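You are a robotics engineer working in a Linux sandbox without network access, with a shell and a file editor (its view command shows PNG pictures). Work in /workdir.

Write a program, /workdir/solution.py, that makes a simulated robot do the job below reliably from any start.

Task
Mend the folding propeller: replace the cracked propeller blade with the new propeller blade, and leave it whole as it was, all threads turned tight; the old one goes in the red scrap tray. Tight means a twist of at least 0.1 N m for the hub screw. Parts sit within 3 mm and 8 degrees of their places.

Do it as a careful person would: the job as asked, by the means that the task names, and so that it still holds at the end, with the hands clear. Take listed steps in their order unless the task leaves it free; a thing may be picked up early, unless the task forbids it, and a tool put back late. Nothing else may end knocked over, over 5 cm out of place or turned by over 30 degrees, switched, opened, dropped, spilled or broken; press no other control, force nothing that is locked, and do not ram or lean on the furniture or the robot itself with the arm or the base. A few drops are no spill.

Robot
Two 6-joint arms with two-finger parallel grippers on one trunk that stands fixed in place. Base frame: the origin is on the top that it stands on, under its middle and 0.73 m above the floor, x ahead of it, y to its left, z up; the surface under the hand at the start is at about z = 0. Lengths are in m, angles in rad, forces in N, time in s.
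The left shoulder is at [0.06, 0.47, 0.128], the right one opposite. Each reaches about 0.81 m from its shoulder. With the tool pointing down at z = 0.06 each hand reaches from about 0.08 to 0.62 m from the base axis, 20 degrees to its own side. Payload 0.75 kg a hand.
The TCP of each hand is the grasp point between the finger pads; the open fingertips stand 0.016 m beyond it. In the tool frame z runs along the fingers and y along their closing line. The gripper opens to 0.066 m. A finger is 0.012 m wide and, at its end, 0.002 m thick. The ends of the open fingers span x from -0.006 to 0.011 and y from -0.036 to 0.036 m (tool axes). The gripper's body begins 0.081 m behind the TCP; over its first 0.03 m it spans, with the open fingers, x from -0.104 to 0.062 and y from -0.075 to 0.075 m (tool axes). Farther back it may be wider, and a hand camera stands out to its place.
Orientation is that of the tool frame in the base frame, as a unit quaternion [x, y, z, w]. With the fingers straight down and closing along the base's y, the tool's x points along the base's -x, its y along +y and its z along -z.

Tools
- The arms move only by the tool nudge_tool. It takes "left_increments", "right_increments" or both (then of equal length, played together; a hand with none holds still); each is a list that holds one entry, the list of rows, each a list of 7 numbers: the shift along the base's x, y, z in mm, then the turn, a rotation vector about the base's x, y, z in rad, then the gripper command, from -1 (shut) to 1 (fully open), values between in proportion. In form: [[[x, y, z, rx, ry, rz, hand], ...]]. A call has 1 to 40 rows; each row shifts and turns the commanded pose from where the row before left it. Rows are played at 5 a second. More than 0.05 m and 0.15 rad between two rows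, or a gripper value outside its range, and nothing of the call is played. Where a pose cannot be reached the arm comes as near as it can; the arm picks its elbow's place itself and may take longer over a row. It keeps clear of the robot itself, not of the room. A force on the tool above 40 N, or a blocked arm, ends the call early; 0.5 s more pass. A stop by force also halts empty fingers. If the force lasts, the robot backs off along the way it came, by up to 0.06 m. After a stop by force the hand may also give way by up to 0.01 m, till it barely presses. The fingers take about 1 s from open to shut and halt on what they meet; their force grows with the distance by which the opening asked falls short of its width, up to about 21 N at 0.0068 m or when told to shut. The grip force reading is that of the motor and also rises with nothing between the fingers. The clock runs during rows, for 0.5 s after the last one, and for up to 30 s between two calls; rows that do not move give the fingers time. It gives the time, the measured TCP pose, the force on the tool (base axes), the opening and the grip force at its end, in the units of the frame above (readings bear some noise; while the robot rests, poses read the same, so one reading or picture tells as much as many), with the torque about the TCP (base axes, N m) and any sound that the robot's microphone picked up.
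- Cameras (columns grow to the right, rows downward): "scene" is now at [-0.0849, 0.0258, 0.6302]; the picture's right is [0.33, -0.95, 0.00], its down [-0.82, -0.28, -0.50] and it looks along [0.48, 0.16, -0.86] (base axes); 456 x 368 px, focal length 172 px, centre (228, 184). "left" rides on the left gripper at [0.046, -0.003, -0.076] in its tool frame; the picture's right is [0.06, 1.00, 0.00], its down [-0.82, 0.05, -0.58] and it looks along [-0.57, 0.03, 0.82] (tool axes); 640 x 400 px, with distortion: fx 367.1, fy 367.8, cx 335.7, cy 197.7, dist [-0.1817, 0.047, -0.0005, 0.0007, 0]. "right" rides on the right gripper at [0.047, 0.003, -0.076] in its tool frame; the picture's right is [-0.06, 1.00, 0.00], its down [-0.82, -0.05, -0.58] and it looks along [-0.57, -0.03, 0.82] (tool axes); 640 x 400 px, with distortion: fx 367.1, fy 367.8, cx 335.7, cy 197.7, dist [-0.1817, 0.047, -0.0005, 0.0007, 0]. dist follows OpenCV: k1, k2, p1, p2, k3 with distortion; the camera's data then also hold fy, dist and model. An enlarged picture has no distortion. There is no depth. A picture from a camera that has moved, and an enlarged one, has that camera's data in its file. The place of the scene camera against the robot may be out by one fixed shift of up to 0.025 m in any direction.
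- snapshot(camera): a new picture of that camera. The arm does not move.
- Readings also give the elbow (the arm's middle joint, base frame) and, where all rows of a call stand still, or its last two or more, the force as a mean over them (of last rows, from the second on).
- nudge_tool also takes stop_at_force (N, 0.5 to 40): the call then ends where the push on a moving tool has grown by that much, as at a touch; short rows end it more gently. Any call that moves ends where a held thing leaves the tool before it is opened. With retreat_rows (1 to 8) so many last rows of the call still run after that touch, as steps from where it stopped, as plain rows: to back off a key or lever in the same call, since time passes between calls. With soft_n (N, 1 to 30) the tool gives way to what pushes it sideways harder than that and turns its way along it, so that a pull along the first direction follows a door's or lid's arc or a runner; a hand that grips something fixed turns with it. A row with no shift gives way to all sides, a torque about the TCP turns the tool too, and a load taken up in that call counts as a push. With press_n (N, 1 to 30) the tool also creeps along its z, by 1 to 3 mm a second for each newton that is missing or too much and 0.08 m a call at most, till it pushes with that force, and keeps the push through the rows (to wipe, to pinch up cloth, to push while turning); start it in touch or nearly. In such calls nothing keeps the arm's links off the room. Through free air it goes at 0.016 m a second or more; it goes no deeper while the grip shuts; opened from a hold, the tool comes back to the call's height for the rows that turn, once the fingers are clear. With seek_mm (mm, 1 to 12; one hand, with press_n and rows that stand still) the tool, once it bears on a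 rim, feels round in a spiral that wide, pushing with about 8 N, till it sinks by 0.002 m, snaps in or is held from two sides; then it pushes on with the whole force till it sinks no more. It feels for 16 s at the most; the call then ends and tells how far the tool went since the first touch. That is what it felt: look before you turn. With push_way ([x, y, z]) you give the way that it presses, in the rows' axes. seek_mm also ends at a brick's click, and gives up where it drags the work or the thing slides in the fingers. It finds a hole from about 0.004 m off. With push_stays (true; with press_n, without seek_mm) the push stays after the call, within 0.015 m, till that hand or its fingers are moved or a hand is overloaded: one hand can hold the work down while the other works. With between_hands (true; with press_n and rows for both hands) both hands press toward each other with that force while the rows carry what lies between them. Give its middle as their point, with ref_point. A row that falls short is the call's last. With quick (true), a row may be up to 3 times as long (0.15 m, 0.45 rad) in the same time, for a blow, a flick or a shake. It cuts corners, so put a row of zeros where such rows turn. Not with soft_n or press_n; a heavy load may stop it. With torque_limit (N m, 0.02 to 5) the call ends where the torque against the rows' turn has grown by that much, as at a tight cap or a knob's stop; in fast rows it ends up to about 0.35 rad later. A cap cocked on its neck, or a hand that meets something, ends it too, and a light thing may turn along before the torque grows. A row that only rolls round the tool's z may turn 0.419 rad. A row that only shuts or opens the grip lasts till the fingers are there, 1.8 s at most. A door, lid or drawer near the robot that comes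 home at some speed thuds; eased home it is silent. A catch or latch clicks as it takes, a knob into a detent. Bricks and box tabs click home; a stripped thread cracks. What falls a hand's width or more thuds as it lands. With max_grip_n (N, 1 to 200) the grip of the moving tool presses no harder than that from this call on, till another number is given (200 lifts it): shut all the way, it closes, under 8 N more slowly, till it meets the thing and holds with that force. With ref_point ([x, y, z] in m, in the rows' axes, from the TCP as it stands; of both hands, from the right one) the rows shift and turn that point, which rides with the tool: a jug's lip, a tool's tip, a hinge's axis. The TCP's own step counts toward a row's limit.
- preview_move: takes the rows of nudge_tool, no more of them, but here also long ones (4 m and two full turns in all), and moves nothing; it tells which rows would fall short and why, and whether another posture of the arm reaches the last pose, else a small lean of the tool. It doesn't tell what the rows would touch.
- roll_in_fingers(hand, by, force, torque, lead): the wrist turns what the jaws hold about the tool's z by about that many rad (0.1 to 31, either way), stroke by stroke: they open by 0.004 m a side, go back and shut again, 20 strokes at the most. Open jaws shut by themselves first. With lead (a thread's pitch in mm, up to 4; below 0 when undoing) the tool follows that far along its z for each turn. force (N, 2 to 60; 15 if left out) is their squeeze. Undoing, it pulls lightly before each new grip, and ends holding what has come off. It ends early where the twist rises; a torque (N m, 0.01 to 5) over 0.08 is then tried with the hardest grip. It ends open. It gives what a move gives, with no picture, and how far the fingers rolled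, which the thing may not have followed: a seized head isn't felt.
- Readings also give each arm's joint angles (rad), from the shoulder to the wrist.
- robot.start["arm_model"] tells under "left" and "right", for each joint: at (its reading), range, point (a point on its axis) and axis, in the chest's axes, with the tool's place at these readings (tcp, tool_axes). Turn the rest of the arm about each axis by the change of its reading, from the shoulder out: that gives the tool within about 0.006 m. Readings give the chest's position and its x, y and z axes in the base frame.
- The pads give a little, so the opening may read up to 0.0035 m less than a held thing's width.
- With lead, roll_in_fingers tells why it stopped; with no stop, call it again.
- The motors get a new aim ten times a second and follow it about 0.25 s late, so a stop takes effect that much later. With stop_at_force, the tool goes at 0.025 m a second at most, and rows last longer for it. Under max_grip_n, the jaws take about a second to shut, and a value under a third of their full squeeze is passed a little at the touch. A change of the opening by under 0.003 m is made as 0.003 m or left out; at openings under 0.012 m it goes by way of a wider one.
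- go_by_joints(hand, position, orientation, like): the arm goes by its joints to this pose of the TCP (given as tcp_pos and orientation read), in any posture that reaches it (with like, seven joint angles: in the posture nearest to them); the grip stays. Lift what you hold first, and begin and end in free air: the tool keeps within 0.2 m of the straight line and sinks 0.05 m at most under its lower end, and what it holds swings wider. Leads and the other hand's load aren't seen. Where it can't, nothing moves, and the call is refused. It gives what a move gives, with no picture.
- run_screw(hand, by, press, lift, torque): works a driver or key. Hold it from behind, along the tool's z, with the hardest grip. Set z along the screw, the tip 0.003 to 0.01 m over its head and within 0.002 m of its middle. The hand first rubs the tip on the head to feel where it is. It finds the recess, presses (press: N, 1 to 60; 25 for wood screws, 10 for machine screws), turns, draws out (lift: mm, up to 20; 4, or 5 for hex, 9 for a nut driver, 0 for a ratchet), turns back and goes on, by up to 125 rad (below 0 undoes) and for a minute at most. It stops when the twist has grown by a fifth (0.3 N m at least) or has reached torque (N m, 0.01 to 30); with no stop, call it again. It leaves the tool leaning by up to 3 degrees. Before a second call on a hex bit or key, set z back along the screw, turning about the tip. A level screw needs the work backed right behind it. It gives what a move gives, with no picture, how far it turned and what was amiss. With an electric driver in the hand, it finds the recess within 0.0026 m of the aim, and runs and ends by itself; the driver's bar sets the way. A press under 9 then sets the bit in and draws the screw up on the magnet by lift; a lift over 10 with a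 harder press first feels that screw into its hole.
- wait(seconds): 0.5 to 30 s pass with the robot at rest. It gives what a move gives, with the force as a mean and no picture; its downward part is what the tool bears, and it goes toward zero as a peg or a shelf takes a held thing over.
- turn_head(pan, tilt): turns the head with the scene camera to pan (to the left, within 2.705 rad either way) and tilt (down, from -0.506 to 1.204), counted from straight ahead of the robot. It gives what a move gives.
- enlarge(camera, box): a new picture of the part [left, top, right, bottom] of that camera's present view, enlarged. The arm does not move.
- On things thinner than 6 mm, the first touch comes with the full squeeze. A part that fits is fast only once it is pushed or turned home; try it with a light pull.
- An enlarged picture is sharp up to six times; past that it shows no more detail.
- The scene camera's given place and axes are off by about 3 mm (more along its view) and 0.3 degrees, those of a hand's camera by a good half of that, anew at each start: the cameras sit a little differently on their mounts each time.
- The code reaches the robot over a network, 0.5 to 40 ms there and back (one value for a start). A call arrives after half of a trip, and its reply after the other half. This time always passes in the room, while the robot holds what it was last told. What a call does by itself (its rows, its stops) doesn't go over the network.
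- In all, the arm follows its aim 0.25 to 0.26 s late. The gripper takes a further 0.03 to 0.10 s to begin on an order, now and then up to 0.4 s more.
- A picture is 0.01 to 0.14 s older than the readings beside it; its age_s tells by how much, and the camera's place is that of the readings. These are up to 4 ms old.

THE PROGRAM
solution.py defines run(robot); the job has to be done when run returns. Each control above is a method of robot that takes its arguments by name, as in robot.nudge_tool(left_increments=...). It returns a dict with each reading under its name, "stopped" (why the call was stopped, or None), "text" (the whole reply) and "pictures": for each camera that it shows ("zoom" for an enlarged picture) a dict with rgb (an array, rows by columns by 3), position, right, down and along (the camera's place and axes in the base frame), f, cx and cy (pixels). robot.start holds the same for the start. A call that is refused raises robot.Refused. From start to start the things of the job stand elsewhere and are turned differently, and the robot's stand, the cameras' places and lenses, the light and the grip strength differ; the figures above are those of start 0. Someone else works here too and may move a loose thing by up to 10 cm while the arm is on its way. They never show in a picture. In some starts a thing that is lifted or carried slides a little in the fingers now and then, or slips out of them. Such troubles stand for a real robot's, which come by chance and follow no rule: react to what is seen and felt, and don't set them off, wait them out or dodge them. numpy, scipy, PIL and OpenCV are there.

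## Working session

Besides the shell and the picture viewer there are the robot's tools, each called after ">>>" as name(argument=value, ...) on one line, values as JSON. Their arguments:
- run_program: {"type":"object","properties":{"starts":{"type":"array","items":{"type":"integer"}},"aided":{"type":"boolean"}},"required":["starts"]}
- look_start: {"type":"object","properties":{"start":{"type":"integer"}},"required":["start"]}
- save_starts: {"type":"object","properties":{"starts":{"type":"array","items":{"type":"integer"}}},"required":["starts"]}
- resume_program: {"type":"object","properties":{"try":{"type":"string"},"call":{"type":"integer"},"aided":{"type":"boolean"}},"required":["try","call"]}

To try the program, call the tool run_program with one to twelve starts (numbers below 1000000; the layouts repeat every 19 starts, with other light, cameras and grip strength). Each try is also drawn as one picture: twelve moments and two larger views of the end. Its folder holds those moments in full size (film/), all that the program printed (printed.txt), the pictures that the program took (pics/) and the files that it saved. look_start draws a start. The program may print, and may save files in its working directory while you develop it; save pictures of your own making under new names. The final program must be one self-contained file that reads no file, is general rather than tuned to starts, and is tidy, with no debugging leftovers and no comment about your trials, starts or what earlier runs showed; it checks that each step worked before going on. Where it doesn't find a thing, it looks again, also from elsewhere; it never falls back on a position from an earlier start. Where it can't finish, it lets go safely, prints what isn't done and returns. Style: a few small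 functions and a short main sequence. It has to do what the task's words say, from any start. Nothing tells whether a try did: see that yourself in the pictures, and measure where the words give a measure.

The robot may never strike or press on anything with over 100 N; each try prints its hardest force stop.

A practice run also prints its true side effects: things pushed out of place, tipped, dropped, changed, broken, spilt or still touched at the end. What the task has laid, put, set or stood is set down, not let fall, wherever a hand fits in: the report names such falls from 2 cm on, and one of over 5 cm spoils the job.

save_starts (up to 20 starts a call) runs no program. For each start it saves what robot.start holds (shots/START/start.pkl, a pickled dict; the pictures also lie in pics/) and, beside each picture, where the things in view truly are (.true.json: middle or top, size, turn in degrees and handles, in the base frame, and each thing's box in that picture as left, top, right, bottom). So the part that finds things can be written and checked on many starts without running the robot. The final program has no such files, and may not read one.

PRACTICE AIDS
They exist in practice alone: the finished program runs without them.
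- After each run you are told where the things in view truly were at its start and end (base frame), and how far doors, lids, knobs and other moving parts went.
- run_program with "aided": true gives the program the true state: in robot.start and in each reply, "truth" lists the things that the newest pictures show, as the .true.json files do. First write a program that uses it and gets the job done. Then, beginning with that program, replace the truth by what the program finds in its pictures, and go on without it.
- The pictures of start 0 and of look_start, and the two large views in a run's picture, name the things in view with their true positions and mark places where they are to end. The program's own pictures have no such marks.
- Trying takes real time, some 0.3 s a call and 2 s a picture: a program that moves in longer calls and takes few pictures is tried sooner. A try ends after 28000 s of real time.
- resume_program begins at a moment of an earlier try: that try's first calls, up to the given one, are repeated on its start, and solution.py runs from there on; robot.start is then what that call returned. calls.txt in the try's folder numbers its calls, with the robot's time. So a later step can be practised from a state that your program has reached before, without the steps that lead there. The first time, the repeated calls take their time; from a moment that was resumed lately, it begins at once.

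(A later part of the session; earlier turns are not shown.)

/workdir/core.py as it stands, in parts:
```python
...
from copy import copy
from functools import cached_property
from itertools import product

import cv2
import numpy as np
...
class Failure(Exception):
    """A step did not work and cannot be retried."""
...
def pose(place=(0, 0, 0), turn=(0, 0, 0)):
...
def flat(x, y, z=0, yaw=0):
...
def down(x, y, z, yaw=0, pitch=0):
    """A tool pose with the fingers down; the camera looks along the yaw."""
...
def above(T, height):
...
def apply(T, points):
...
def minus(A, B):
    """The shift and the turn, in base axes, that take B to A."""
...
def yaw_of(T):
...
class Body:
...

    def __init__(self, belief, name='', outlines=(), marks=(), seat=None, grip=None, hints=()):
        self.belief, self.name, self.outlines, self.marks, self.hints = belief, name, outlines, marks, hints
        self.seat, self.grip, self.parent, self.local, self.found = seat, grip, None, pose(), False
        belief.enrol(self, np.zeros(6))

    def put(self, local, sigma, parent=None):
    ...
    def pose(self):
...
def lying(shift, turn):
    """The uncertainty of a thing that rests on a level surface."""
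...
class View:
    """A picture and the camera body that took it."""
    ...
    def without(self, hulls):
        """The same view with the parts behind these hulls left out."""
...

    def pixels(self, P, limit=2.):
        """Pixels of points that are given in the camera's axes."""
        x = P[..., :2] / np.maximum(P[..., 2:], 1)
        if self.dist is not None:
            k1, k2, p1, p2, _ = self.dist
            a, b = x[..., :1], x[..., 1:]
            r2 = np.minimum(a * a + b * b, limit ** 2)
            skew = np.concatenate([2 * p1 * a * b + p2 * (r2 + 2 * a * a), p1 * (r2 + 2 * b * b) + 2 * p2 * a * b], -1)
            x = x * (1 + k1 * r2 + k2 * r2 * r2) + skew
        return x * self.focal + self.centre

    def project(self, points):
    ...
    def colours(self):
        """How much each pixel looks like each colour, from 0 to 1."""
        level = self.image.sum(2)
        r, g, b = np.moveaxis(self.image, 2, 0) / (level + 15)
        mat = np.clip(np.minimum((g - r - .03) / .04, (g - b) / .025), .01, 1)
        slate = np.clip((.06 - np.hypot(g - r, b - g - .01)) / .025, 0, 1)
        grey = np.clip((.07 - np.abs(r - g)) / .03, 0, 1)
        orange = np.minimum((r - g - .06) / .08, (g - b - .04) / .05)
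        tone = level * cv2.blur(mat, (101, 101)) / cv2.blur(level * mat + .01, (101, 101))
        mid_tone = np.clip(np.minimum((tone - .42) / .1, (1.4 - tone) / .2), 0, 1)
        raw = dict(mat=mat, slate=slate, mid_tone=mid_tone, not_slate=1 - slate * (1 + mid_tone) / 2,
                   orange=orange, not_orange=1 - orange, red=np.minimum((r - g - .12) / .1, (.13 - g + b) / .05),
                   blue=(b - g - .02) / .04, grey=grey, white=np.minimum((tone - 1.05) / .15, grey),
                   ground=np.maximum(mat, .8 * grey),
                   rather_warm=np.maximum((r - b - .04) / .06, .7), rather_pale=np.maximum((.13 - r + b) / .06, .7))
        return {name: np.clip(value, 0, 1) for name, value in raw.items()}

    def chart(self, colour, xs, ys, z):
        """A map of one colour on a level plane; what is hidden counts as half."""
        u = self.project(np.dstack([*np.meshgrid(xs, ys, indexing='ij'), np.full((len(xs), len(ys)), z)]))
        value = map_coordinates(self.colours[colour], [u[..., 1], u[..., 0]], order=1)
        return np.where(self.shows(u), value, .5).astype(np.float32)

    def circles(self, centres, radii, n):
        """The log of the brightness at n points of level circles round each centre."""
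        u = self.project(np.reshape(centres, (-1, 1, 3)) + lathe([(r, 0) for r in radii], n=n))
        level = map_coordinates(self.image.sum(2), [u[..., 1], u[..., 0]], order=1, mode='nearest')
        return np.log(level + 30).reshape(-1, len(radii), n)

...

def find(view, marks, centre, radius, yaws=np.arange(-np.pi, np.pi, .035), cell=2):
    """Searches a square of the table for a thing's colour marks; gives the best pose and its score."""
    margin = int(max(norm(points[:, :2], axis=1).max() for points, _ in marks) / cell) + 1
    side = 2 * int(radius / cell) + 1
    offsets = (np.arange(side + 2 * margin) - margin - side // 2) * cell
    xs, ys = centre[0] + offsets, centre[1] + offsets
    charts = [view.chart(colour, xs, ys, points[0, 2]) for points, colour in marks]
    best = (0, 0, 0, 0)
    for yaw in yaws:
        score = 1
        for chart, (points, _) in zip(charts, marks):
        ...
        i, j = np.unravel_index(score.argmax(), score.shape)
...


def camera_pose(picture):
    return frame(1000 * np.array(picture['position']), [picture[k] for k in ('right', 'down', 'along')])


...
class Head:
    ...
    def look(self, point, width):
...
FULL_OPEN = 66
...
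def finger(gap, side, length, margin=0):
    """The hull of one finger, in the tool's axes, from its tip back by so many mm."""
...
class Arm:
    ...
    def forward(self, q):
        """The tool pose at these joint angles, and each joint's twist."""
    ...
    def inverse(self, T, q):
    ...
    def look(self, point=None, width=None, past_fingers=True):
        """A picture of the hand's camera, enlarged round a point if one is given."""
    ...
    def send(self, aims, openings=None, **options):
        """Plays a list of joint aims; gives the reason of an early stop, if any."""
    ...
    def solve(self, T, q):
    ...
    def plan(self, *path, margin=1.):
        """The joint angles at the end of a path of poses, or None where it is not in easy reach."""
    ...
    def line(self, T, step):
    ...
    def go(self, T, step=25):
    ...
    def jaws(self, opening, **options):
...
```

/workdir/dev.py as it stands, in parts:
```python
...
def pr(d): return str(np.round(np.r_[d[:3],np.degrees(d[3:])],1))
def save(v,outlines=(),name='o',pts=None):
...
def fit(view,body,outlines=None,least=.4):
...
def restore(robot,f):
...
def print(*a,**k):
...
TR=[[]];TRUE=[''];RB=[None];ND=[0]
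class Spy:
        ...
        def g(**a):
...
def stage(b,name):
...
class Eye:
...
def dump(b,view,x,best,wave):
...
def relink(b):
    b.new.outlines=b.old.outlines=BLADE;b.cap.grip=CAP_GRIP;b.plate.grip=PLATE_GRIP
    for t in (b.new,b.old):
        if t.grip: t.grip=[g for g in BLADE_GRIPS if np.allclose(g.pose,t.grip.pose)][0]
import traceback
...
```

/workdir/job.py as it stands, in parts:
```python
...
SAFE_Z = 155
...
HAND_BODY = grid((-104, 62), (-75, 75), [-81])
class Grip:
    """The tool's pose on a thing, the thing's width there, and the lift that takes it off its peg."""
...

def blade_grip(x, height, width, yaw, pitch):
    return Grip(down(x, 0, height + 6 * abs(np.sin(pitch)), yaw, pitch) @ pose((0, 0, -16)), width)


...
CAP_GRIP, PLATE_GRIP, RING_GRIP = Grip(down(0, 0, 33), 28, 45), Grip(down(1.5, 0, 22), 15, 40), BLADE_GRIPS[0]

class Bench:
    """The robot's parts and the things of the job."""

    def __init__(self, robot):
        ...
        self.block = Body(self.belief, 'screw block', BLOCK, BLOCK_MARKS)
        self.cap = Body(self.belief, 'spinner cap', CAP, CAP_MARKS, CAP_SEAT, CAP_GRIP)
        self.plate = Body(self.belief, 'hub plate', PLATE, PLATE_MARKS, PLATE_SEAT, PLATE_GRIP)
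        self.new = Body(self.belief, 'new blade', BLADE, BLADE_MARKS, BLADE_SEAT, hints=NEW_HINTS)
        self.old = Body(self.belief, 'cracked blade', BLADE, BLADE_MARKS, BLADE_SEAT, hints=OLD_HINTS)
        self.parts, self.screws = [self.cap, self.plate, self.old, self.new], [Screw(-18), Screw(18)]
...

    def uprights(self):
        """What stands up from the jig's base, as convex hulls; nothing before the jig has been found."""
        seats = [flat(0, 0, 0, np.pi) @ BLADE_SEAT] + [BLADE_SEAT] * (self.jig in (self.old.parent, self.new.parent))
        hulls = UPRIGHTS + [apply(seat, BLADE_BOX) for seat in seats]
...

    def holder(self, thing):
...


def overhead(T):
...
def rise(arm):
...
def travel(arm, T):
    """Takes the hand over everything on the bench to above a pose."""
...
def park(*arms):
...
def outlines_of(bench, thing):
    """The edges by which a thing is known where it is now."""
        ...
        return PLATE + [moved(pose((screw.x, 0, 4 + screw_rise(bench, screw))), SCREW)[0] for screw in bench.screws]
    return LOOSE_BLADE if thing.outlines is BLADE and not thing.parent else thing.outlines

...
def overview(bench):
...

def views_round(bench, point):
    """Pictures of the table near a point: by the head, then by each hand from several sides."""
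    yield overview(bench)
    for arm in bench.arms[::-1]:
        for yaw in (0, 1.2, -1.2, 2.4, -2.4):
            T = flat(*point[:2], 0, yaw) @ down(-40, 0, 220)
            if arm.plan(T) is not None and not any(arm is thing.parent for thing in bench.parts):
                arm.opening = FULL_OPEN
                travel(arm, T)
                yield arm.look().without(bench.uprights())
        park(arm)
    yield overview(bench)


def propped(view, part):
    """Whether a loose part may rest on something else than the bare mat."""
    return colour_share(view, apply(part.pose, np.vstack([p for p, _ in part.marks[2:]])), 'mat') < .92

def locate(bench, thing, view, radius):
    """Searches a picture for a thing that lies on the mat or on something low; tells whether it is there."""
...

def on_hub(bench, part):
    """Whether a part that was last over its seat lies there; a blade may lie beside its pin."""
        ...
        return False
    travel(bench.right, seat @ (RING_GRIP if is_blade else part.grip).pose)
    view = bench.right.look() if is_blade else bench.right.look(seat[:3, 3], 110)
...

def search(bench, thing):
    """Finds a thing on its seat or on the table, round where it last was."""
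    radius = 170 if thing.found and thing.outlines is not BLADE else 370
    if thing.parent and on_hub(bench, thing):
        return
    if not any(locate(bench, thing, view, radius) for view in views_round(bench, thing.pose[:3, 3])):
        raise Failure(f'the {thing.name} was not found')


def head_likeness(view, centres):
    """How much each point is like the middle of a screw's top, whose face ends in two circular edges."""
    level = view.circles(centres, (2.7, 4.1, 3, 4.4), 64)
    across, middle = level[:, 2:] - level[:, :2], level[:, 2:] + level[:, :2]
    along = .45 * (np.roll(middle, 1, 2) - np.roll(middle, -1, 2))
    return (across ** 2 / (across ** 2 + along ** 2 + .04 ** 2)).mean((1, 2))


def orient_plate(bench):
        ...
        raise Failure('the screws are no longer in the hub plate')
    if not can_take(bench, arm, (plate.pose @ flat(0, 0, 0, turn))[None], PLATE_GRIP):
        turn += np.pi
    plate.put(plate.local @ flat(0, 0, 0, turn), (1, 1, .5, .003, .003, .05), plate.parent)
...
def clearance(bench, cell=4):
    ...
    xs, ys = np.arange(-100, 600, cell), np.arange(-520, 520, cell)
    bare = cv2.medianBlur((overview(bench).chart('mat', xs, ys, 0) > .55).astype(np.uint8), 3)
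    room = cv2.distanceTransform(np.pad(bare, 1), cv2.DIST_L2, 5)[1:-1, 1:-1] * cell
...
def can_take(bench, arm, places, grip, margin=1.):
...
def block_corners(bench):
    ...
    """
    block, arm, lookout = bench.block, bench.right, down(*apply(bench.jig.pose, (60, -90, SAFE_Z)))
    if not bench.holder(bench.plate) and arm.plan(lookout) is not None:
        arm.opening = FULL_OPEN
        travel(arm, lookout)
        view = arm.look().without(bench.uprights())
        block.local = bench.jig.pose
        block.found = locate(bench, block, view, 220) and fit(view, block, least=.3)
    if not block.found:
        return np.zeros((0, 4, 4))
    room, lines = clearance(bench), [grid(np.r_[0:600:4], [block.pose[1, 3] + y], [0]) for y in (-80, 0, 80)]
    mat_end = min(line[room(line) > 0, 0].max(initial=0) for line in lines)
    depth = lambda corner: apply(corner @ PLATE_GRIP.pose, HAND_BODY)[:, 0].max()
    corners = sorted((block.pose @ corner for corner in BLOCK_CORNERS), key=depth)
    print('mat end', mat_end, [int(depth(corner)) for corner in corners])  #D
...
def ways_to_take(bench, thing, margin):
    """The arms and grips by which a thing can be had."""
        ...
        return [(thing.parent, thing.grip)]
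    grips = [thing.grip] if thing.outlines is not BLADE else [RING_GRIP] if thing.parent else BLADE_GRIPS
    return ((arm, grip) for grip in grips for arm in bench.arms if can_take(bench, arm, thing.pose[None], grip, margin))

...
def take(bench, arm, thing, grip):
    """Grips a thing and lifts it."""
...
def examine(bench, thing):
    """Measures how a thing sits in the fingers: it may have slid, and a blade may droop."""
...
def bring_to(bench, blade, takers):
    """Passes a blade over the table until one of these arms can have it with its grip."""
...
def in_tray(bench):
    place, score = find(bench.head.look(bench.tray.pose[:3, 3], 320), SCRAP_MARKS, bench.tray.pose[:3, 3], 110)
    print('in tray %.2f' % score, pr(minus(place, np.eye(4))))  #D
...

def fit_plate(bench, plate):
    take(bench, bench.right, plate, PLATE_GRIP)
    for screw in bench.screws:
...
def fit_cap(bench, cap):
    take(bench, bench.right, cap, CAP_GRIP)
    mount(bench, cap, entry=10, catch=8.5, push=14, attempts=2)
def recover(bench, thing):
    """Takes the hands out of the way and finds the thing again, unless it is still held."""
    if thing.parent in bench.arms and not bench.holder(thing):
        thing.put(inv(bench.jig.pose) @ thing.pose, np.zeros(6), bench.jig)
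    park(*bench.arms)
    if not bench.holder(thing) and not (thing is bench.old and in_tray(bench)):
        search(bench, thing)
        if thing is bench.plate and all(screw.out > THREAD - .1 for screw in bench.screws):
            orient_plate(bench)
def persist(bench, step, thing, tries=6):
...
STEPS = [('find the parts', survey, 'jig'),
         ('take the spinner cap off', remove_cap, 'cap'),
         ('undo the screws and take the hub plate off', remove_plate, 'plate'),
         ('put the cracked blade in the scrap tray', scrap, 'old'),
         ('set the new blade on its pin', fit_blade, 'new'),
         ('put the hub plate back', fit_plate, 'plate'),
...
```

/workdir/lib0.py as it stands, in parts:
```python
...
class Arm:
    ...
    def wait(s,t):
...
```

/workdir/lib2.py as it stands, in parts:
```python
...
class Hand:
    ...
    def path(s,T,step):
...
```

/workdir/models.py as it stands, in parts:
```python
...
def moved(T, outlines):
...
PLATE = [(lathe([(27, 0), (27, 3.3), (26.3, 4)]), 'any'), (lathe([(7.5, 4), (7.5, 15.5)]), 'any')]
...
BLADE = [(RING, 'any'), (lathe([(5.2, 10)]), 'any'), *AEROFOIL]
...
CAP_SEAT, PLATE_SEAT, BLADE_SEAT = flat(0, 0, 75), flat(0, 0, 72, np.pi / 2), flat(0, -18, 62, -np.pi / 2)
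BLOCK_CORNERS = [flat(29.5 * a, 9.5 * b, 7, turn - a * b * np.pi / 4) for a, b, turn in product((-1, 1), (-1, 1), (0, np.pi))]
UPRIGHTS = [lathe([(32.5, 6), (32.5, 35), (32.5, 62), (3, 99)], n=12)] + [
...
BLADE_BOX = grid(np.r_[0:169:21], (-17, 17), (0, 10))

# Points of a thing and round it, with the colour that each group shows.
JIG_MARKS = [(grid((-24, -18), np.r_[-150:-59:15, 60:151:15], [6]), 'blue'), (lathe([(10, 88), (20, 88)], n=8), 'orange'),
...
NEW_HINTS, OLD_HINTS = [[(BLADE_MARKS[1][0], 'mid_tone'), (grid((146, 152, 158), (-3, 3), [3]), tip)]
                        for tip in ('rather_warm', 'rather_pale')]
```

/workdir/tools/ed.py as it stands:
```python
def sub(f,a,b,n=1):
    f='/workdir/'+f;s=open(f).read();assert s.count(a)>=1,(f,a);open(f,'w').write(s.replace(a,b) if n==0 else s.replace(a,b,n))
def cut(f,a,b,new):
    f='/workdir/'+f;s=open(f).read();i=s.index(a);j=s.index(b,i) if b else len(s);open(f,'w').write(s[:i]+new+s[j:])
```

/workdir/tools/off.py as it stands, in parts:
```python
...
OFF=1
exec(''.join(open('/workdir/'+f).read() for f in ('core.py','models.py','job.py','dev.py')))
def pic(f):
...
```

View /tmp/m.png

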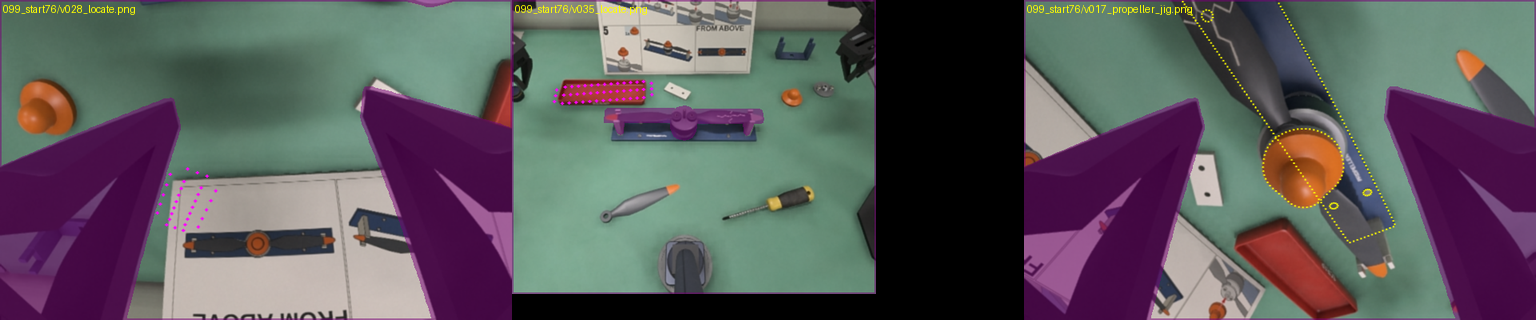

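```bash
cd /workdir && cp job.py job_v6.py && cp core.py core_v6.py && cp models.py models_v6.py && cat > /tmp/e3.py <<'E'
import sys;sys.path.insert(0,'/workdir/tools')
from ed import *
sub('core.py','from functools import cached_property','from functools import cached_property, lru_cache')
sub('core.py','from itertools import product\n','from itertools import product\nfrom types import SimpleNamespace\n')
sub('core.py','''    def pixels(self, P, limit=2.):''','''    def frozen(self):
        """The same view, which stays valid after the camera has moved."""
        view = copy(self)
        view.eye = SimpleNamespace(pose=self.eye.pose)
        return view

    def pixels(self, P, limit=2.):''')
cut('core.py','    def chart(self','    def circles','')
cut('core.py','def find(view','def camera_pose','''def chart(views, xs, ys, z):
    """A function that maps a colour on a level plane, as the mean of the views; what none shows counts as half."""
    plane = grid_of(xs, ys, z)
    pixels = [view.project(plane).astype(np.float32) for view in views]
    seen = [cv2.remap(view.clear, u, None, cv2.INTER_NEAREST) for view, u in zip(views, pixels)]

    @lru_cache(None)
    def colour_map(colour):
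        total = sum(cv2.remap(view.colours[colour], u, None, cv2.INTER_LINEAR) * shown for view, u, shown in zip(views, pixels, seen))
        return (total + .005) / (sum(seen) + np.float32(.01))
    return colour_map


def find(views, marks, centre, radius, yaws=np.arange(-np.pi, np.pi, .035), rests=(pose(),), cell=2):
    """Searches a square for a thing's colour marks, in each way that it may rest; gives the best pose and its score."""
    margin = int(max(norm(points, axis=1).max() for points, _ in marks) / cell) + 1
    side = 2 * int(radius / cell) + 1
    offsets = (np.arange(side + 2 * margin) - margin - side // 2) * cell
    xs, ys = centre[0] + offsets, centre[1] + offsets
    level = lru_cache(None)(lambda k: chart(views, xs, ys, k * cell))
    best, best_score = pose(), 0
    for rest, yaw in product(rests, yaws):
        T, score = flat(0, 0, 0, yaw) @ rest, 1
        for points, colour in marks:
            cells = np.round(apply(T, points) / cell).astype(int) + (margin, margin, 0)
            score = score * sum(level(k)(colour)[i:i + side, j:j + side] for i, j, k in cells) / len(cells)
        i, j = np.unravel_index(score.argmax(), score.shape)
        if score[i, j] > best_score:
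            best, best_score = flat(xs[i + margin], ys[j + margin]) @ T, score[i, j]
    return best, best_score


''')
sub('core.py','plane = grid_of(xs, ys, z)',"plane = np.dstack([*np.meshgrid(xs, ys, indexing='ij'), np.full((len(xs), len(ys)), z)])")
sub('core.py','return {name: np.clip(value, 0, 1) for name','return {name: np.float32(np.clip(value, 0, 1)) for name')
sub('job.py',"(overview(bench).chart('mat', xs, ys, 0) > .55)","(chart([overview(bench)], xs, ys, 0)('mat') > .55)")
sub('job.py',"find(bench.head.look(bench.tray.pose[:3, 3], 320), SCRAP","find([bench.head.look(bench.tray.pose[:3, 3], 320)], SCRAP")
sub('models.py','''# Points of a thing and round it''','''BLADE_MIDDLE = (78, 0, 5)
BLADE_RESTS = [pose(), flat(0, 0, 7), flat(0, 0, 62)] + [
    pose((0, 0, z), (0, slope, 0)) for a in np.radians(np.r_[4:42:4]) for z, slope in ((2 + 12 * a, -a), (168 * np.sin(a), a))]

# Points of a thing and round it''')
cut('job.py','def views_round(','def propped(','''def views_round(bench, point):
    """Pictures of the table near a point: by the head, then by each hand from several sides."""
    yield overview(bench)
    for arm in bench.arms[::-1]:
        for yaw in (1.6, .8, 0, -.8, -1.6):
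            ways = [flat(*point[:2], 0, yaw) @ down(-45, 0, z) for z in (260, 220, 180)]
            ways = [T for T in ways if arm.plan(T) is not None]
            if ways and not any(arm is thing.parent for thing in bench.parts):
                arm.opening = FULL_OPEN
                travel(arm, ways[0])
                yield arm.look().frozen()
        park(arm)
    yield overview(bench)


''')
cut('job.py','def locate(','def on_hub(','''def locate(bench, thing, view, radius, least):
    """Searches a picture for a thing that lies on the mat or on something low; tells whether it is there."""
    round_part = dict(yaws=[yaw_of(thing.pose)]) if thing in (bench.cap, bench.plate) else {}
    place, score = find([view.without(twins(bench, thing))], [*thing.marks, *thing.hints], thing.pose[:2, 3], radius, **round_part)
    print('locate', thing.name, '%.2f' % score, pr(minus(place, np.eye(4)))); save(view, name='locate', pts=apply(place, np.vstack([p for p, _ in thing.marks])))  #D
    if score > least:
        thing.put(place, lying(10, .06))
        if thing.seat is not None and propped(view, thing):
            print('propped')  #D
            thing.put(above(place, 5), (10, 10, 7, .06, .08, .06))
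        close = bench.head.look(place[:3, 3], 400).without(bench.uprights() * (thing is not bench.jig))
        fit(close, thing, PLATE if thing is bench.plate else outlines_of(bench, thing), .25)
    return score > least


def locate_leaning(bench, blade, views):
    """Searches pictures from several sides for a blade that may lean on something; tells whether it is there."""
    views = [view.without(twins(bench, blade)) for view in views]
    dump_views(bench, blade, views)  #D
    place, score = find(views, [*blade.marks, *blade.hints], apply(blade.pose, BLADE_MIDDLE), 240,
                        np.arange(-np.pi, np.pi, .05), BLADE_RESTS, 3)
    print('leaning', blade.name, len(views), '%.2f' % score, apply(place, BLADE_MIDDLE).round(), 'yaw %.0f slope %.0f' % (np.degrees(yaw_of(place)), np.degrees(np.arcsin(place[2, 0]))))  #D
    if score > .3:
        blade.put(place, (4, 4, 4, .1, .05, .05))
    return score > .3


''')
sub('job.py','def locate(','''def twins(bench, thing):
    """The other blades, which might be taken for this one."""
    others = [blade.pose for blade in (bench.old, bench.new) if blade.found and blade is not thing]
    return [apply(T, BLADE_BOX) for T in (*others, bench.jig.pose @ OTHER_SEAT) if thing.outlines is BLADE]


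def locate(''')
sub('models.py','BLOCK_CORNERS =','OTHER_SEAT = flat(0, 0, 0, np.pi) @ BLADE_SEAT\nBLOCK_CORNERS =')
sub('job.py','seats = [flat(0, 0, 0, np.pi) @ BLADE_SEAT] +','seats = [OTHER_SEAT] +')
cut('job.py','def search(','def head_likeness','''def search(bench, thing):
    """Finds a thing on the hub or on the table, round where it last was."""
    if thing.parent and on_hub(bench, thing):
        return
    if thing.outlines is BLADE:
        views = views_round(bench, apply(thing.pose, BLADE_MIDDLE))
        first = next(views)
        found = locate(bench, thing, first, 370, .85) or locate_leaning(bench, thing, [first, *views])
    else:
        views = (view.without(bench.uprights()) for view in views_round(bench, thing.pose[:3, 3]))
        found = any(locate(bench, thing, view, 170 if thing.found else 370, .6) for view in views)
    if not found:
        raise Failure(f'the {thing.name} was not found')


''')
sub('job.py',"if thing.outlines is BLADE and not thing.parent else","if thing.outlines is BLADE and not thing.parent and thing.pose[2, 3] < 40 else")
# block by two views
cut('job.py',"    block, arm, lookout = bench.block","    room, lines = clearance","""    block, arm, lookout = bench.block, bench.right, down(*apply(bench.jig.pose, (60, -90, SAFE_Z)))
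    views = [overview(bench)]
    if not bench.holder(bench.plate) and arm.plan(lookout) is not None:
        arm.opening = FULL_OPEN
        travel(arm, lookout)
        views.append(arm.look().without(bench.uprights()))
    place, score = find(views, block.marks, bench.jig.pose[:2, 3], 220)
    print('locate block %.2f' % score, pr(minus(place, np.eye(4))))  #D
    block.put(place, lying(6, .06))
    views = [*views[1:], bench.head.look(place[:3, 3], 300).without(bench.uprights())]
    if score < .7 or not any([fit(view, block, least=.3) for view in views]):
        return np.zeros((0, 4, 4))
""")
sub('job.py','apply(corner @ PLATE_GRIP.pose, HAND_BODY)','apply(corner @ PLATE_GRIPS[0].pose, HAND_BODY)')
cut('job.py','def blade_grip(','class Bench','''def pinch(x, height, width, yaw=0, pitch=0, lift=25):
    """A grip by the place and the height of the fingertips."""
    return Grip(down(x, 0, height + 6 * abs(np.sin(pitch)), yaw, pitch) @ pose((0, 0, -16)), width, lift)


LEANS = [*product((0, .25, -.25, .45, -.45), (0, .35, -.35)), *product((.6, -.6), (0, .35, -.35)),
         *product((.45, -.45, .6, -.6), (.55, -.55))]
BLADE_GRIPS = [pinch(0, 3, 24, flip + skew, pitch) for pitch, skew in LEANS for flip in (0, np.pi)]
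EDGE_GRIPS = [pinch(104, -2.5, 28, flip, pitch) for pitch in (0, .25, .45, -.25, .6, -.45) for flip in (0, np.pi)]
PLATE_GRIPS = [pinch(1.5, 6, 15, 0, pitch, 40) for pitch in (0, -.2, -.35)]
CAP_GRIPS = [pinch(0, 17, 27.5, yaw, lift=45) for yaw in np.radians([15, -45, 75])]
RING_GRIP = BLADE_GRIPS[0]


''')
sub('job.py','CAP_MARKS, CAP_SEAT, CAP_GRIP)','CAP_MARKS, CAP_SEAT, CAP_GRIPS)')
sub('job.py','PLATE_MARKS, PLATE_SEAT, PLATE_GRIP)','PLATE_MARKS, PLATE_SEAT, PLATE_GRIPS)')
sub('job.py','BLADE_SEAT, hints=NEW_HINTS)','BLADE_SEAT, BLADE_GRIPS, NEW_HINTS)')
sub('job.py','BLADE_SEAT, hints=OLD_HINTS)','BLADE_SEAT, BLADE_GRIPS, OLD_HINTS)')
sub('core.py','seat=None, grip=None, hints=()):','seat=None, grips=(), hints=()):')
sub('core.py','self.seat, self.grip, self.parent, self.local, self.found = seat, grip, None, pose(), False','self.seat, self.grips, self.grip, self.parent, self.local, self.found = seat, grips, None, None, pose(), False')
sub('job.py',"    travel(bench.right, seat @ (RING_GRIP if is_blade else part.grip).pose)","    travel(bench.right, seat @ part.grips[0].pose)")
sub('job.py','[None], PLATE_GRIP):\n        turn += np.pi','[None], PLATE_GRIPS[0]):\n        turn += np.pi')
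sub('job.py','''    grips = [thing.grip] if thing.outlines is not BLADE else [RING_GRIP] if thing.parent else BLADE_GRIPS
    return ((arm, grip) for grip in grips for arm in bench.arms if can_take''','''    arms = bench.arms if thing.outlines is BLADE else [bench.right]
    return ((arm, grip) for grip in thing.grips for arm in arms if can_take''')
sub('job.py','''def fit_plate(bench, plate):
    take(bench, bench.right, plate, PLATE_GRIP)''','''def fetch(bench, part):
    """Takes the plate or the cap with a grip that also serves at the hub."""
    for arm, grip in ways_to_take(bench, part, 1):
        if can_take(bench, arm, (bench.jig.pose @ part.seat)[None], grip):
            return take(bench, arm, part, grip)
    raise Failure(f'the {part.name} is out of reach')


def fit_plate(bench, plate):
    fetch(bench, plate)''')
sub('job.py','take(bench, bench.right, cap, CAP_GRIP)','fetch(bench, cap)')
sub('job.py','''        thing.put(inv(bench.jig.pose) @ thing.pose, np.zeros(6), bench.jig)
''','''        thing.parent.jaws(FULL_OPEN)
        thing.put(inv(bench.jig.pose) @ thing.pose, np.zeros(6), bench.jig)
''')
sub('dev.py','''    b.new.outlines=b.old.outlines=BLADE;b.cap.grip=CAP_GRIP;b.plate.grip=PLATE_GRIP
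    for t in (b.new,b.old):
        if t.grip: t.grip=[g for g in BLADE_GRIPS if np.allclose(g.pose,t.grip.pose)][0]''','''    b.new.outlines=b.old.outlines=BLADE;b.cap.grips=CAP_GRIPS;b.plate.grips=PLATE_GRIPS;b.new.grips=b.old.grips=BLADE_GRIPS
    for t in b.parts:
        if t.grip: t.grip=([g for g in t.grips if np.allclose(g.pose,t.grip.pose)]+t.grips)[0]
def pack(view):
    v=dict(view.__dict__);v['eye']=view.eye.pose;v.pop('channels',0);v.pop('colours',0);v['image']=np.clip(v['image'],0,255).astype(np.uint8);return v
def unpack(d):
    v=View.__new__(View);v.__dict__.update(d);v.eye=Eye(d['eye']);v.image=d['image'].astype(np.float32);return v
LAST=[None]
def dump_views(b,t,views):
    if 'OFF' in globals(): return
    ND[0]+=1;pickle.dump(dict(views=[pack(v) for v in views],pose=t.pose,name=t.name,jig=b.jig.pose,truth=LAST[0]),open('m%03d.pkl'%ND[0],'wb'))''')
E
python3 /tmp/e3.py; grep -n 'PLATE_GRIP\b\|CAP_GRIP\b\|blade_grip\|\.chart(\|block.found' job.py; python3 - <<'E'
import sys;sys.path.insert(0,'/workdir/tools')
from off import *
print(PLATE_GRIPS[0].pose.round(2)[:3,3],CAP_GRIPS[0].pose.round(2)[:3,3],PLATE_GRIPS[2].pose.round(2)[:3])
E
```

```text
[ 1.5  0.  22. ] [-0. -0. 33.] [[-0.94  0.    0.34 -3.99]
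 [ 0.    1.    0.    0.  ]
 [-0.34  0.   -0.94 23.09]]
```

```bash
cd /workdir && df -h . | tail -1; du -sh runs; cat > /tmp/e4.py <<'E'
import sys;sys.path.insert(0,'/workdir/tools')
from ed import *
sub('job.py','''    arms = bench.arms if thing.outlines is BLADE else [bench.right]
    return ((arm, grip) for grip in thing.grips for arm in arms if can_take''','''    is_blade = thing.outlines is BLADE
    grips, arms = [RING_GRIP] if is_blade and thing.parent else thing.grips, bench.arms if is_blade else [bench.right]
    return ((arm, grip) for grip in grips for arm in arms if can_take''')
sub('job.py','''        thing.parent.jaws(FULL_OPEN)
''','')
sub('job.py','''in_tray(bench)):
        search(bench, thing)''','''in_tray(bench)):
        bench.right.opening = FULL_OPEN
        search(bench, thing)''')
E
python3 /tmp/e4.py; cat > e.py <<'E'
def full(name,near=None):
    out=[]
    for cam in ('scene','right','left'):
        for a in RB[0].snapshot(camera=cam).get('truth',[]):
            if a['name']==name and 'centre' in a:
                q=(*np.round(np.array(a['centre'])*1e3).astype(int).tolist(),int(a['yaw']),a['tilt'],*np.round(np.array(a['foot_top_z'])*1e3).astype(int).tolist())
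                if not(name=='propeller blade' and q[2]==67 and q[4]==0 and q[3]>80 and q[3]<100) and q not in out: out.append(q)
        if out and name!='hub screw': break
    return out
_fit2=fit
B=[None]
def fit(view,body,outlines=None,least=.4):
    ok=_fit2(view,body,outlines,least)
    if B[0] and body is B[0].new and view.eye.parent and LOUD[0]:
        tr=[(a['centre'],a['yaw'],a['tilt']) for a in TR[0] if a['name']=='propeller blade' and norm(np.array(a['centre'])*1e3-apply(body.pose,BLADE_MIDDLE))<45]
        v=pack(view);v['image']=cv2.imencode('.png',v['image'])[1];v['clear']=cv2.imencode('.png',v['clear'])[1];ND[0]+=1
        pickle.dump(dict(view=v,pose=body.pose,truth=tr,held=body.parent in B[0].arms,ok=ok,grip=body.grip and body.grip.pose),open('f%03d.pkl'%ND[0],'wb'))
    return ok
def drop(b,t,rng,name):
    arm=b.right
    if t.outlines is BLADE: bring_to(b,t,[(arm,RING_GRIP)]);take(b,arm,t,RING_GRIP)
    else: fetch(b,t)
    hand=lambda h:above(b.jig.pose@t.seat,h)@inv(t.local);low=dict(cap=12,plate=30).get(t.name.split()[-1],12)
    travel(arm,hand(low+25));arm.go(hand(low+25));examine(b,t);arm.go(hand(low),5);u=rng.uniform();top=SAFE_Z-hand(0)[2,3]
    if u<.45: qs=arm.line(hand(rng.uniform(low+4,top)),rng.choice([4,20]));qs=[arm.q]*2+qs
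    else:
        rise(arm);T=overhead((flat(235,0,0,rng.choice([-2.3,1.57,-1.57,3.1])) if t.outlines is BLADE else flat(420,-300,0,yaw_of(t.pose)))@t.grip.pose);q=arm.plan(T,margin=.3)
        if q is None: q=arm.plan(overhead(flat(235,-50,0,-1.57)@t.grip.pose),margin=.3)
        n=int(max(8,np.abs(q-arm.q).max()/.09));qs=[]
        for between in np.linspace(arm.q,q,n+1)[1:int(n*rng.uniform(0,.8))+3]:
            there=arm.forward(between+arm.offset)[0];qs.append(arm.solve(above(there,SAFE_Z-there[2,3]),between))
    arm.send([q+arm.sag for q in qs],[0]*(len(qs)-2)+[t.grip.width+6]*2);arm.take(b.robot.wait(seconds=1.5))
    LAST[0]=full(name);print('DROP',name,'u%.2f'%u,(t.pose-b.jig.pose)[:3,3].round(),LAST[0],full('hub screw') if t is b.plate else '');arm.jaws(0)
def main(robot):
    robot=Spy(robot);b=Bench(robot);B[0]=b;now=lambda:robot.wait(seconds=.5)['time_s']
    for _,step,part in STEPS[:3]: stage(b,step.__name__);persist(b,step,getattr(b,part))
    rng=np.random.default_rng(int(abs(robot.start['left_tcp_pos'][0])*1e4))
    for t,name,last,step in ((b.old,'cracked propeller blade',4,scrap),(b.new,'propeller blade',4,fit_blade),(b.cap,'spinner cap',1,put_aside),(b.plate,'hub plate',1,None)):
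        stage(b,t.name.replace(' ','_'))
        try:
            for k in range(last):
                if t.outlines is BLADE and now()>(1150 if t is b.old else 1750): break
                persist(b,lambda b,t:drop(b,t,rng,name),t,3);recover(b,t)
                print('FOUND',apply(t.pose,BLADE_MIDDLE if t.outlines is BLADE else (0,0,0)).round(),'yaw %.0f slope %.0f'%(np.degrees(yaw_of(t.pose)),np.degrees(np.arcsin(t.pose[2,0]))),'t%.0f'%now())
            if step: persist(b,step,t,3);print('DONE',full(name))
        except (Failure,robot.Refused) as f:
            print('FAILED',f,full(name));park(*b.arms)
            for a in b.arms: a.jaws(66)
            if t.parent in b.arms: t.put(t.pose,np.zeros(6))
            if t is b.old: t.put(flat(900,900),np.zeros(6))
E
./mk; cp e.py e_drop.py; cat > /tmp/t.py <<'E'
import sys,time;sys.path.insert(0,'/workdir/tools')
from off import *
import off,os
os.chdir('/tmp/w')
b=restore(None,'099_start81/end.pkl');relink(b);vs=[]
v=View(pic('/workdir/runs/099_start81/pics/509_zoom.png'),b.head.eye,b.head.gains).without(b.uprights());vs.append(v)
for n,a in ((512,b.right),(515,b.right),(518,b.right),(523,b.left),(526,b.left),(529,b.left)):
    p=pic('/workdir/runs/099_start81/pics/%d_%s.png'%(n,a.side));a.q=a.inverse(camera_pose(p)@inv(a.eye.local),np.array([.9,.2,1.4,0,1.4,0]));a.gap=66
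    vs.append(View(p,a.eye,a.gains).without([apply(a.pose, finger(a.gap, side, 72, .7)) for side in (-1, 1)]).frozen())
b.old.put(b.jig.pose@BLADE_SEAT,np.zeros(6));t=time.time();locate_leaning(b,b.old,vs);print(time.time()-t,b.jig.pose[:3,3])
E
python3 /tmp/t.py
```

```text
/dev/vda        252G   16G   66G  20% /
15G	runs
leaning cracked blade 7 0.50 [ 322. -152.   43.] yaw -117 slope 24
4.12067985534668 [302.55  -51.302   0.164]
```

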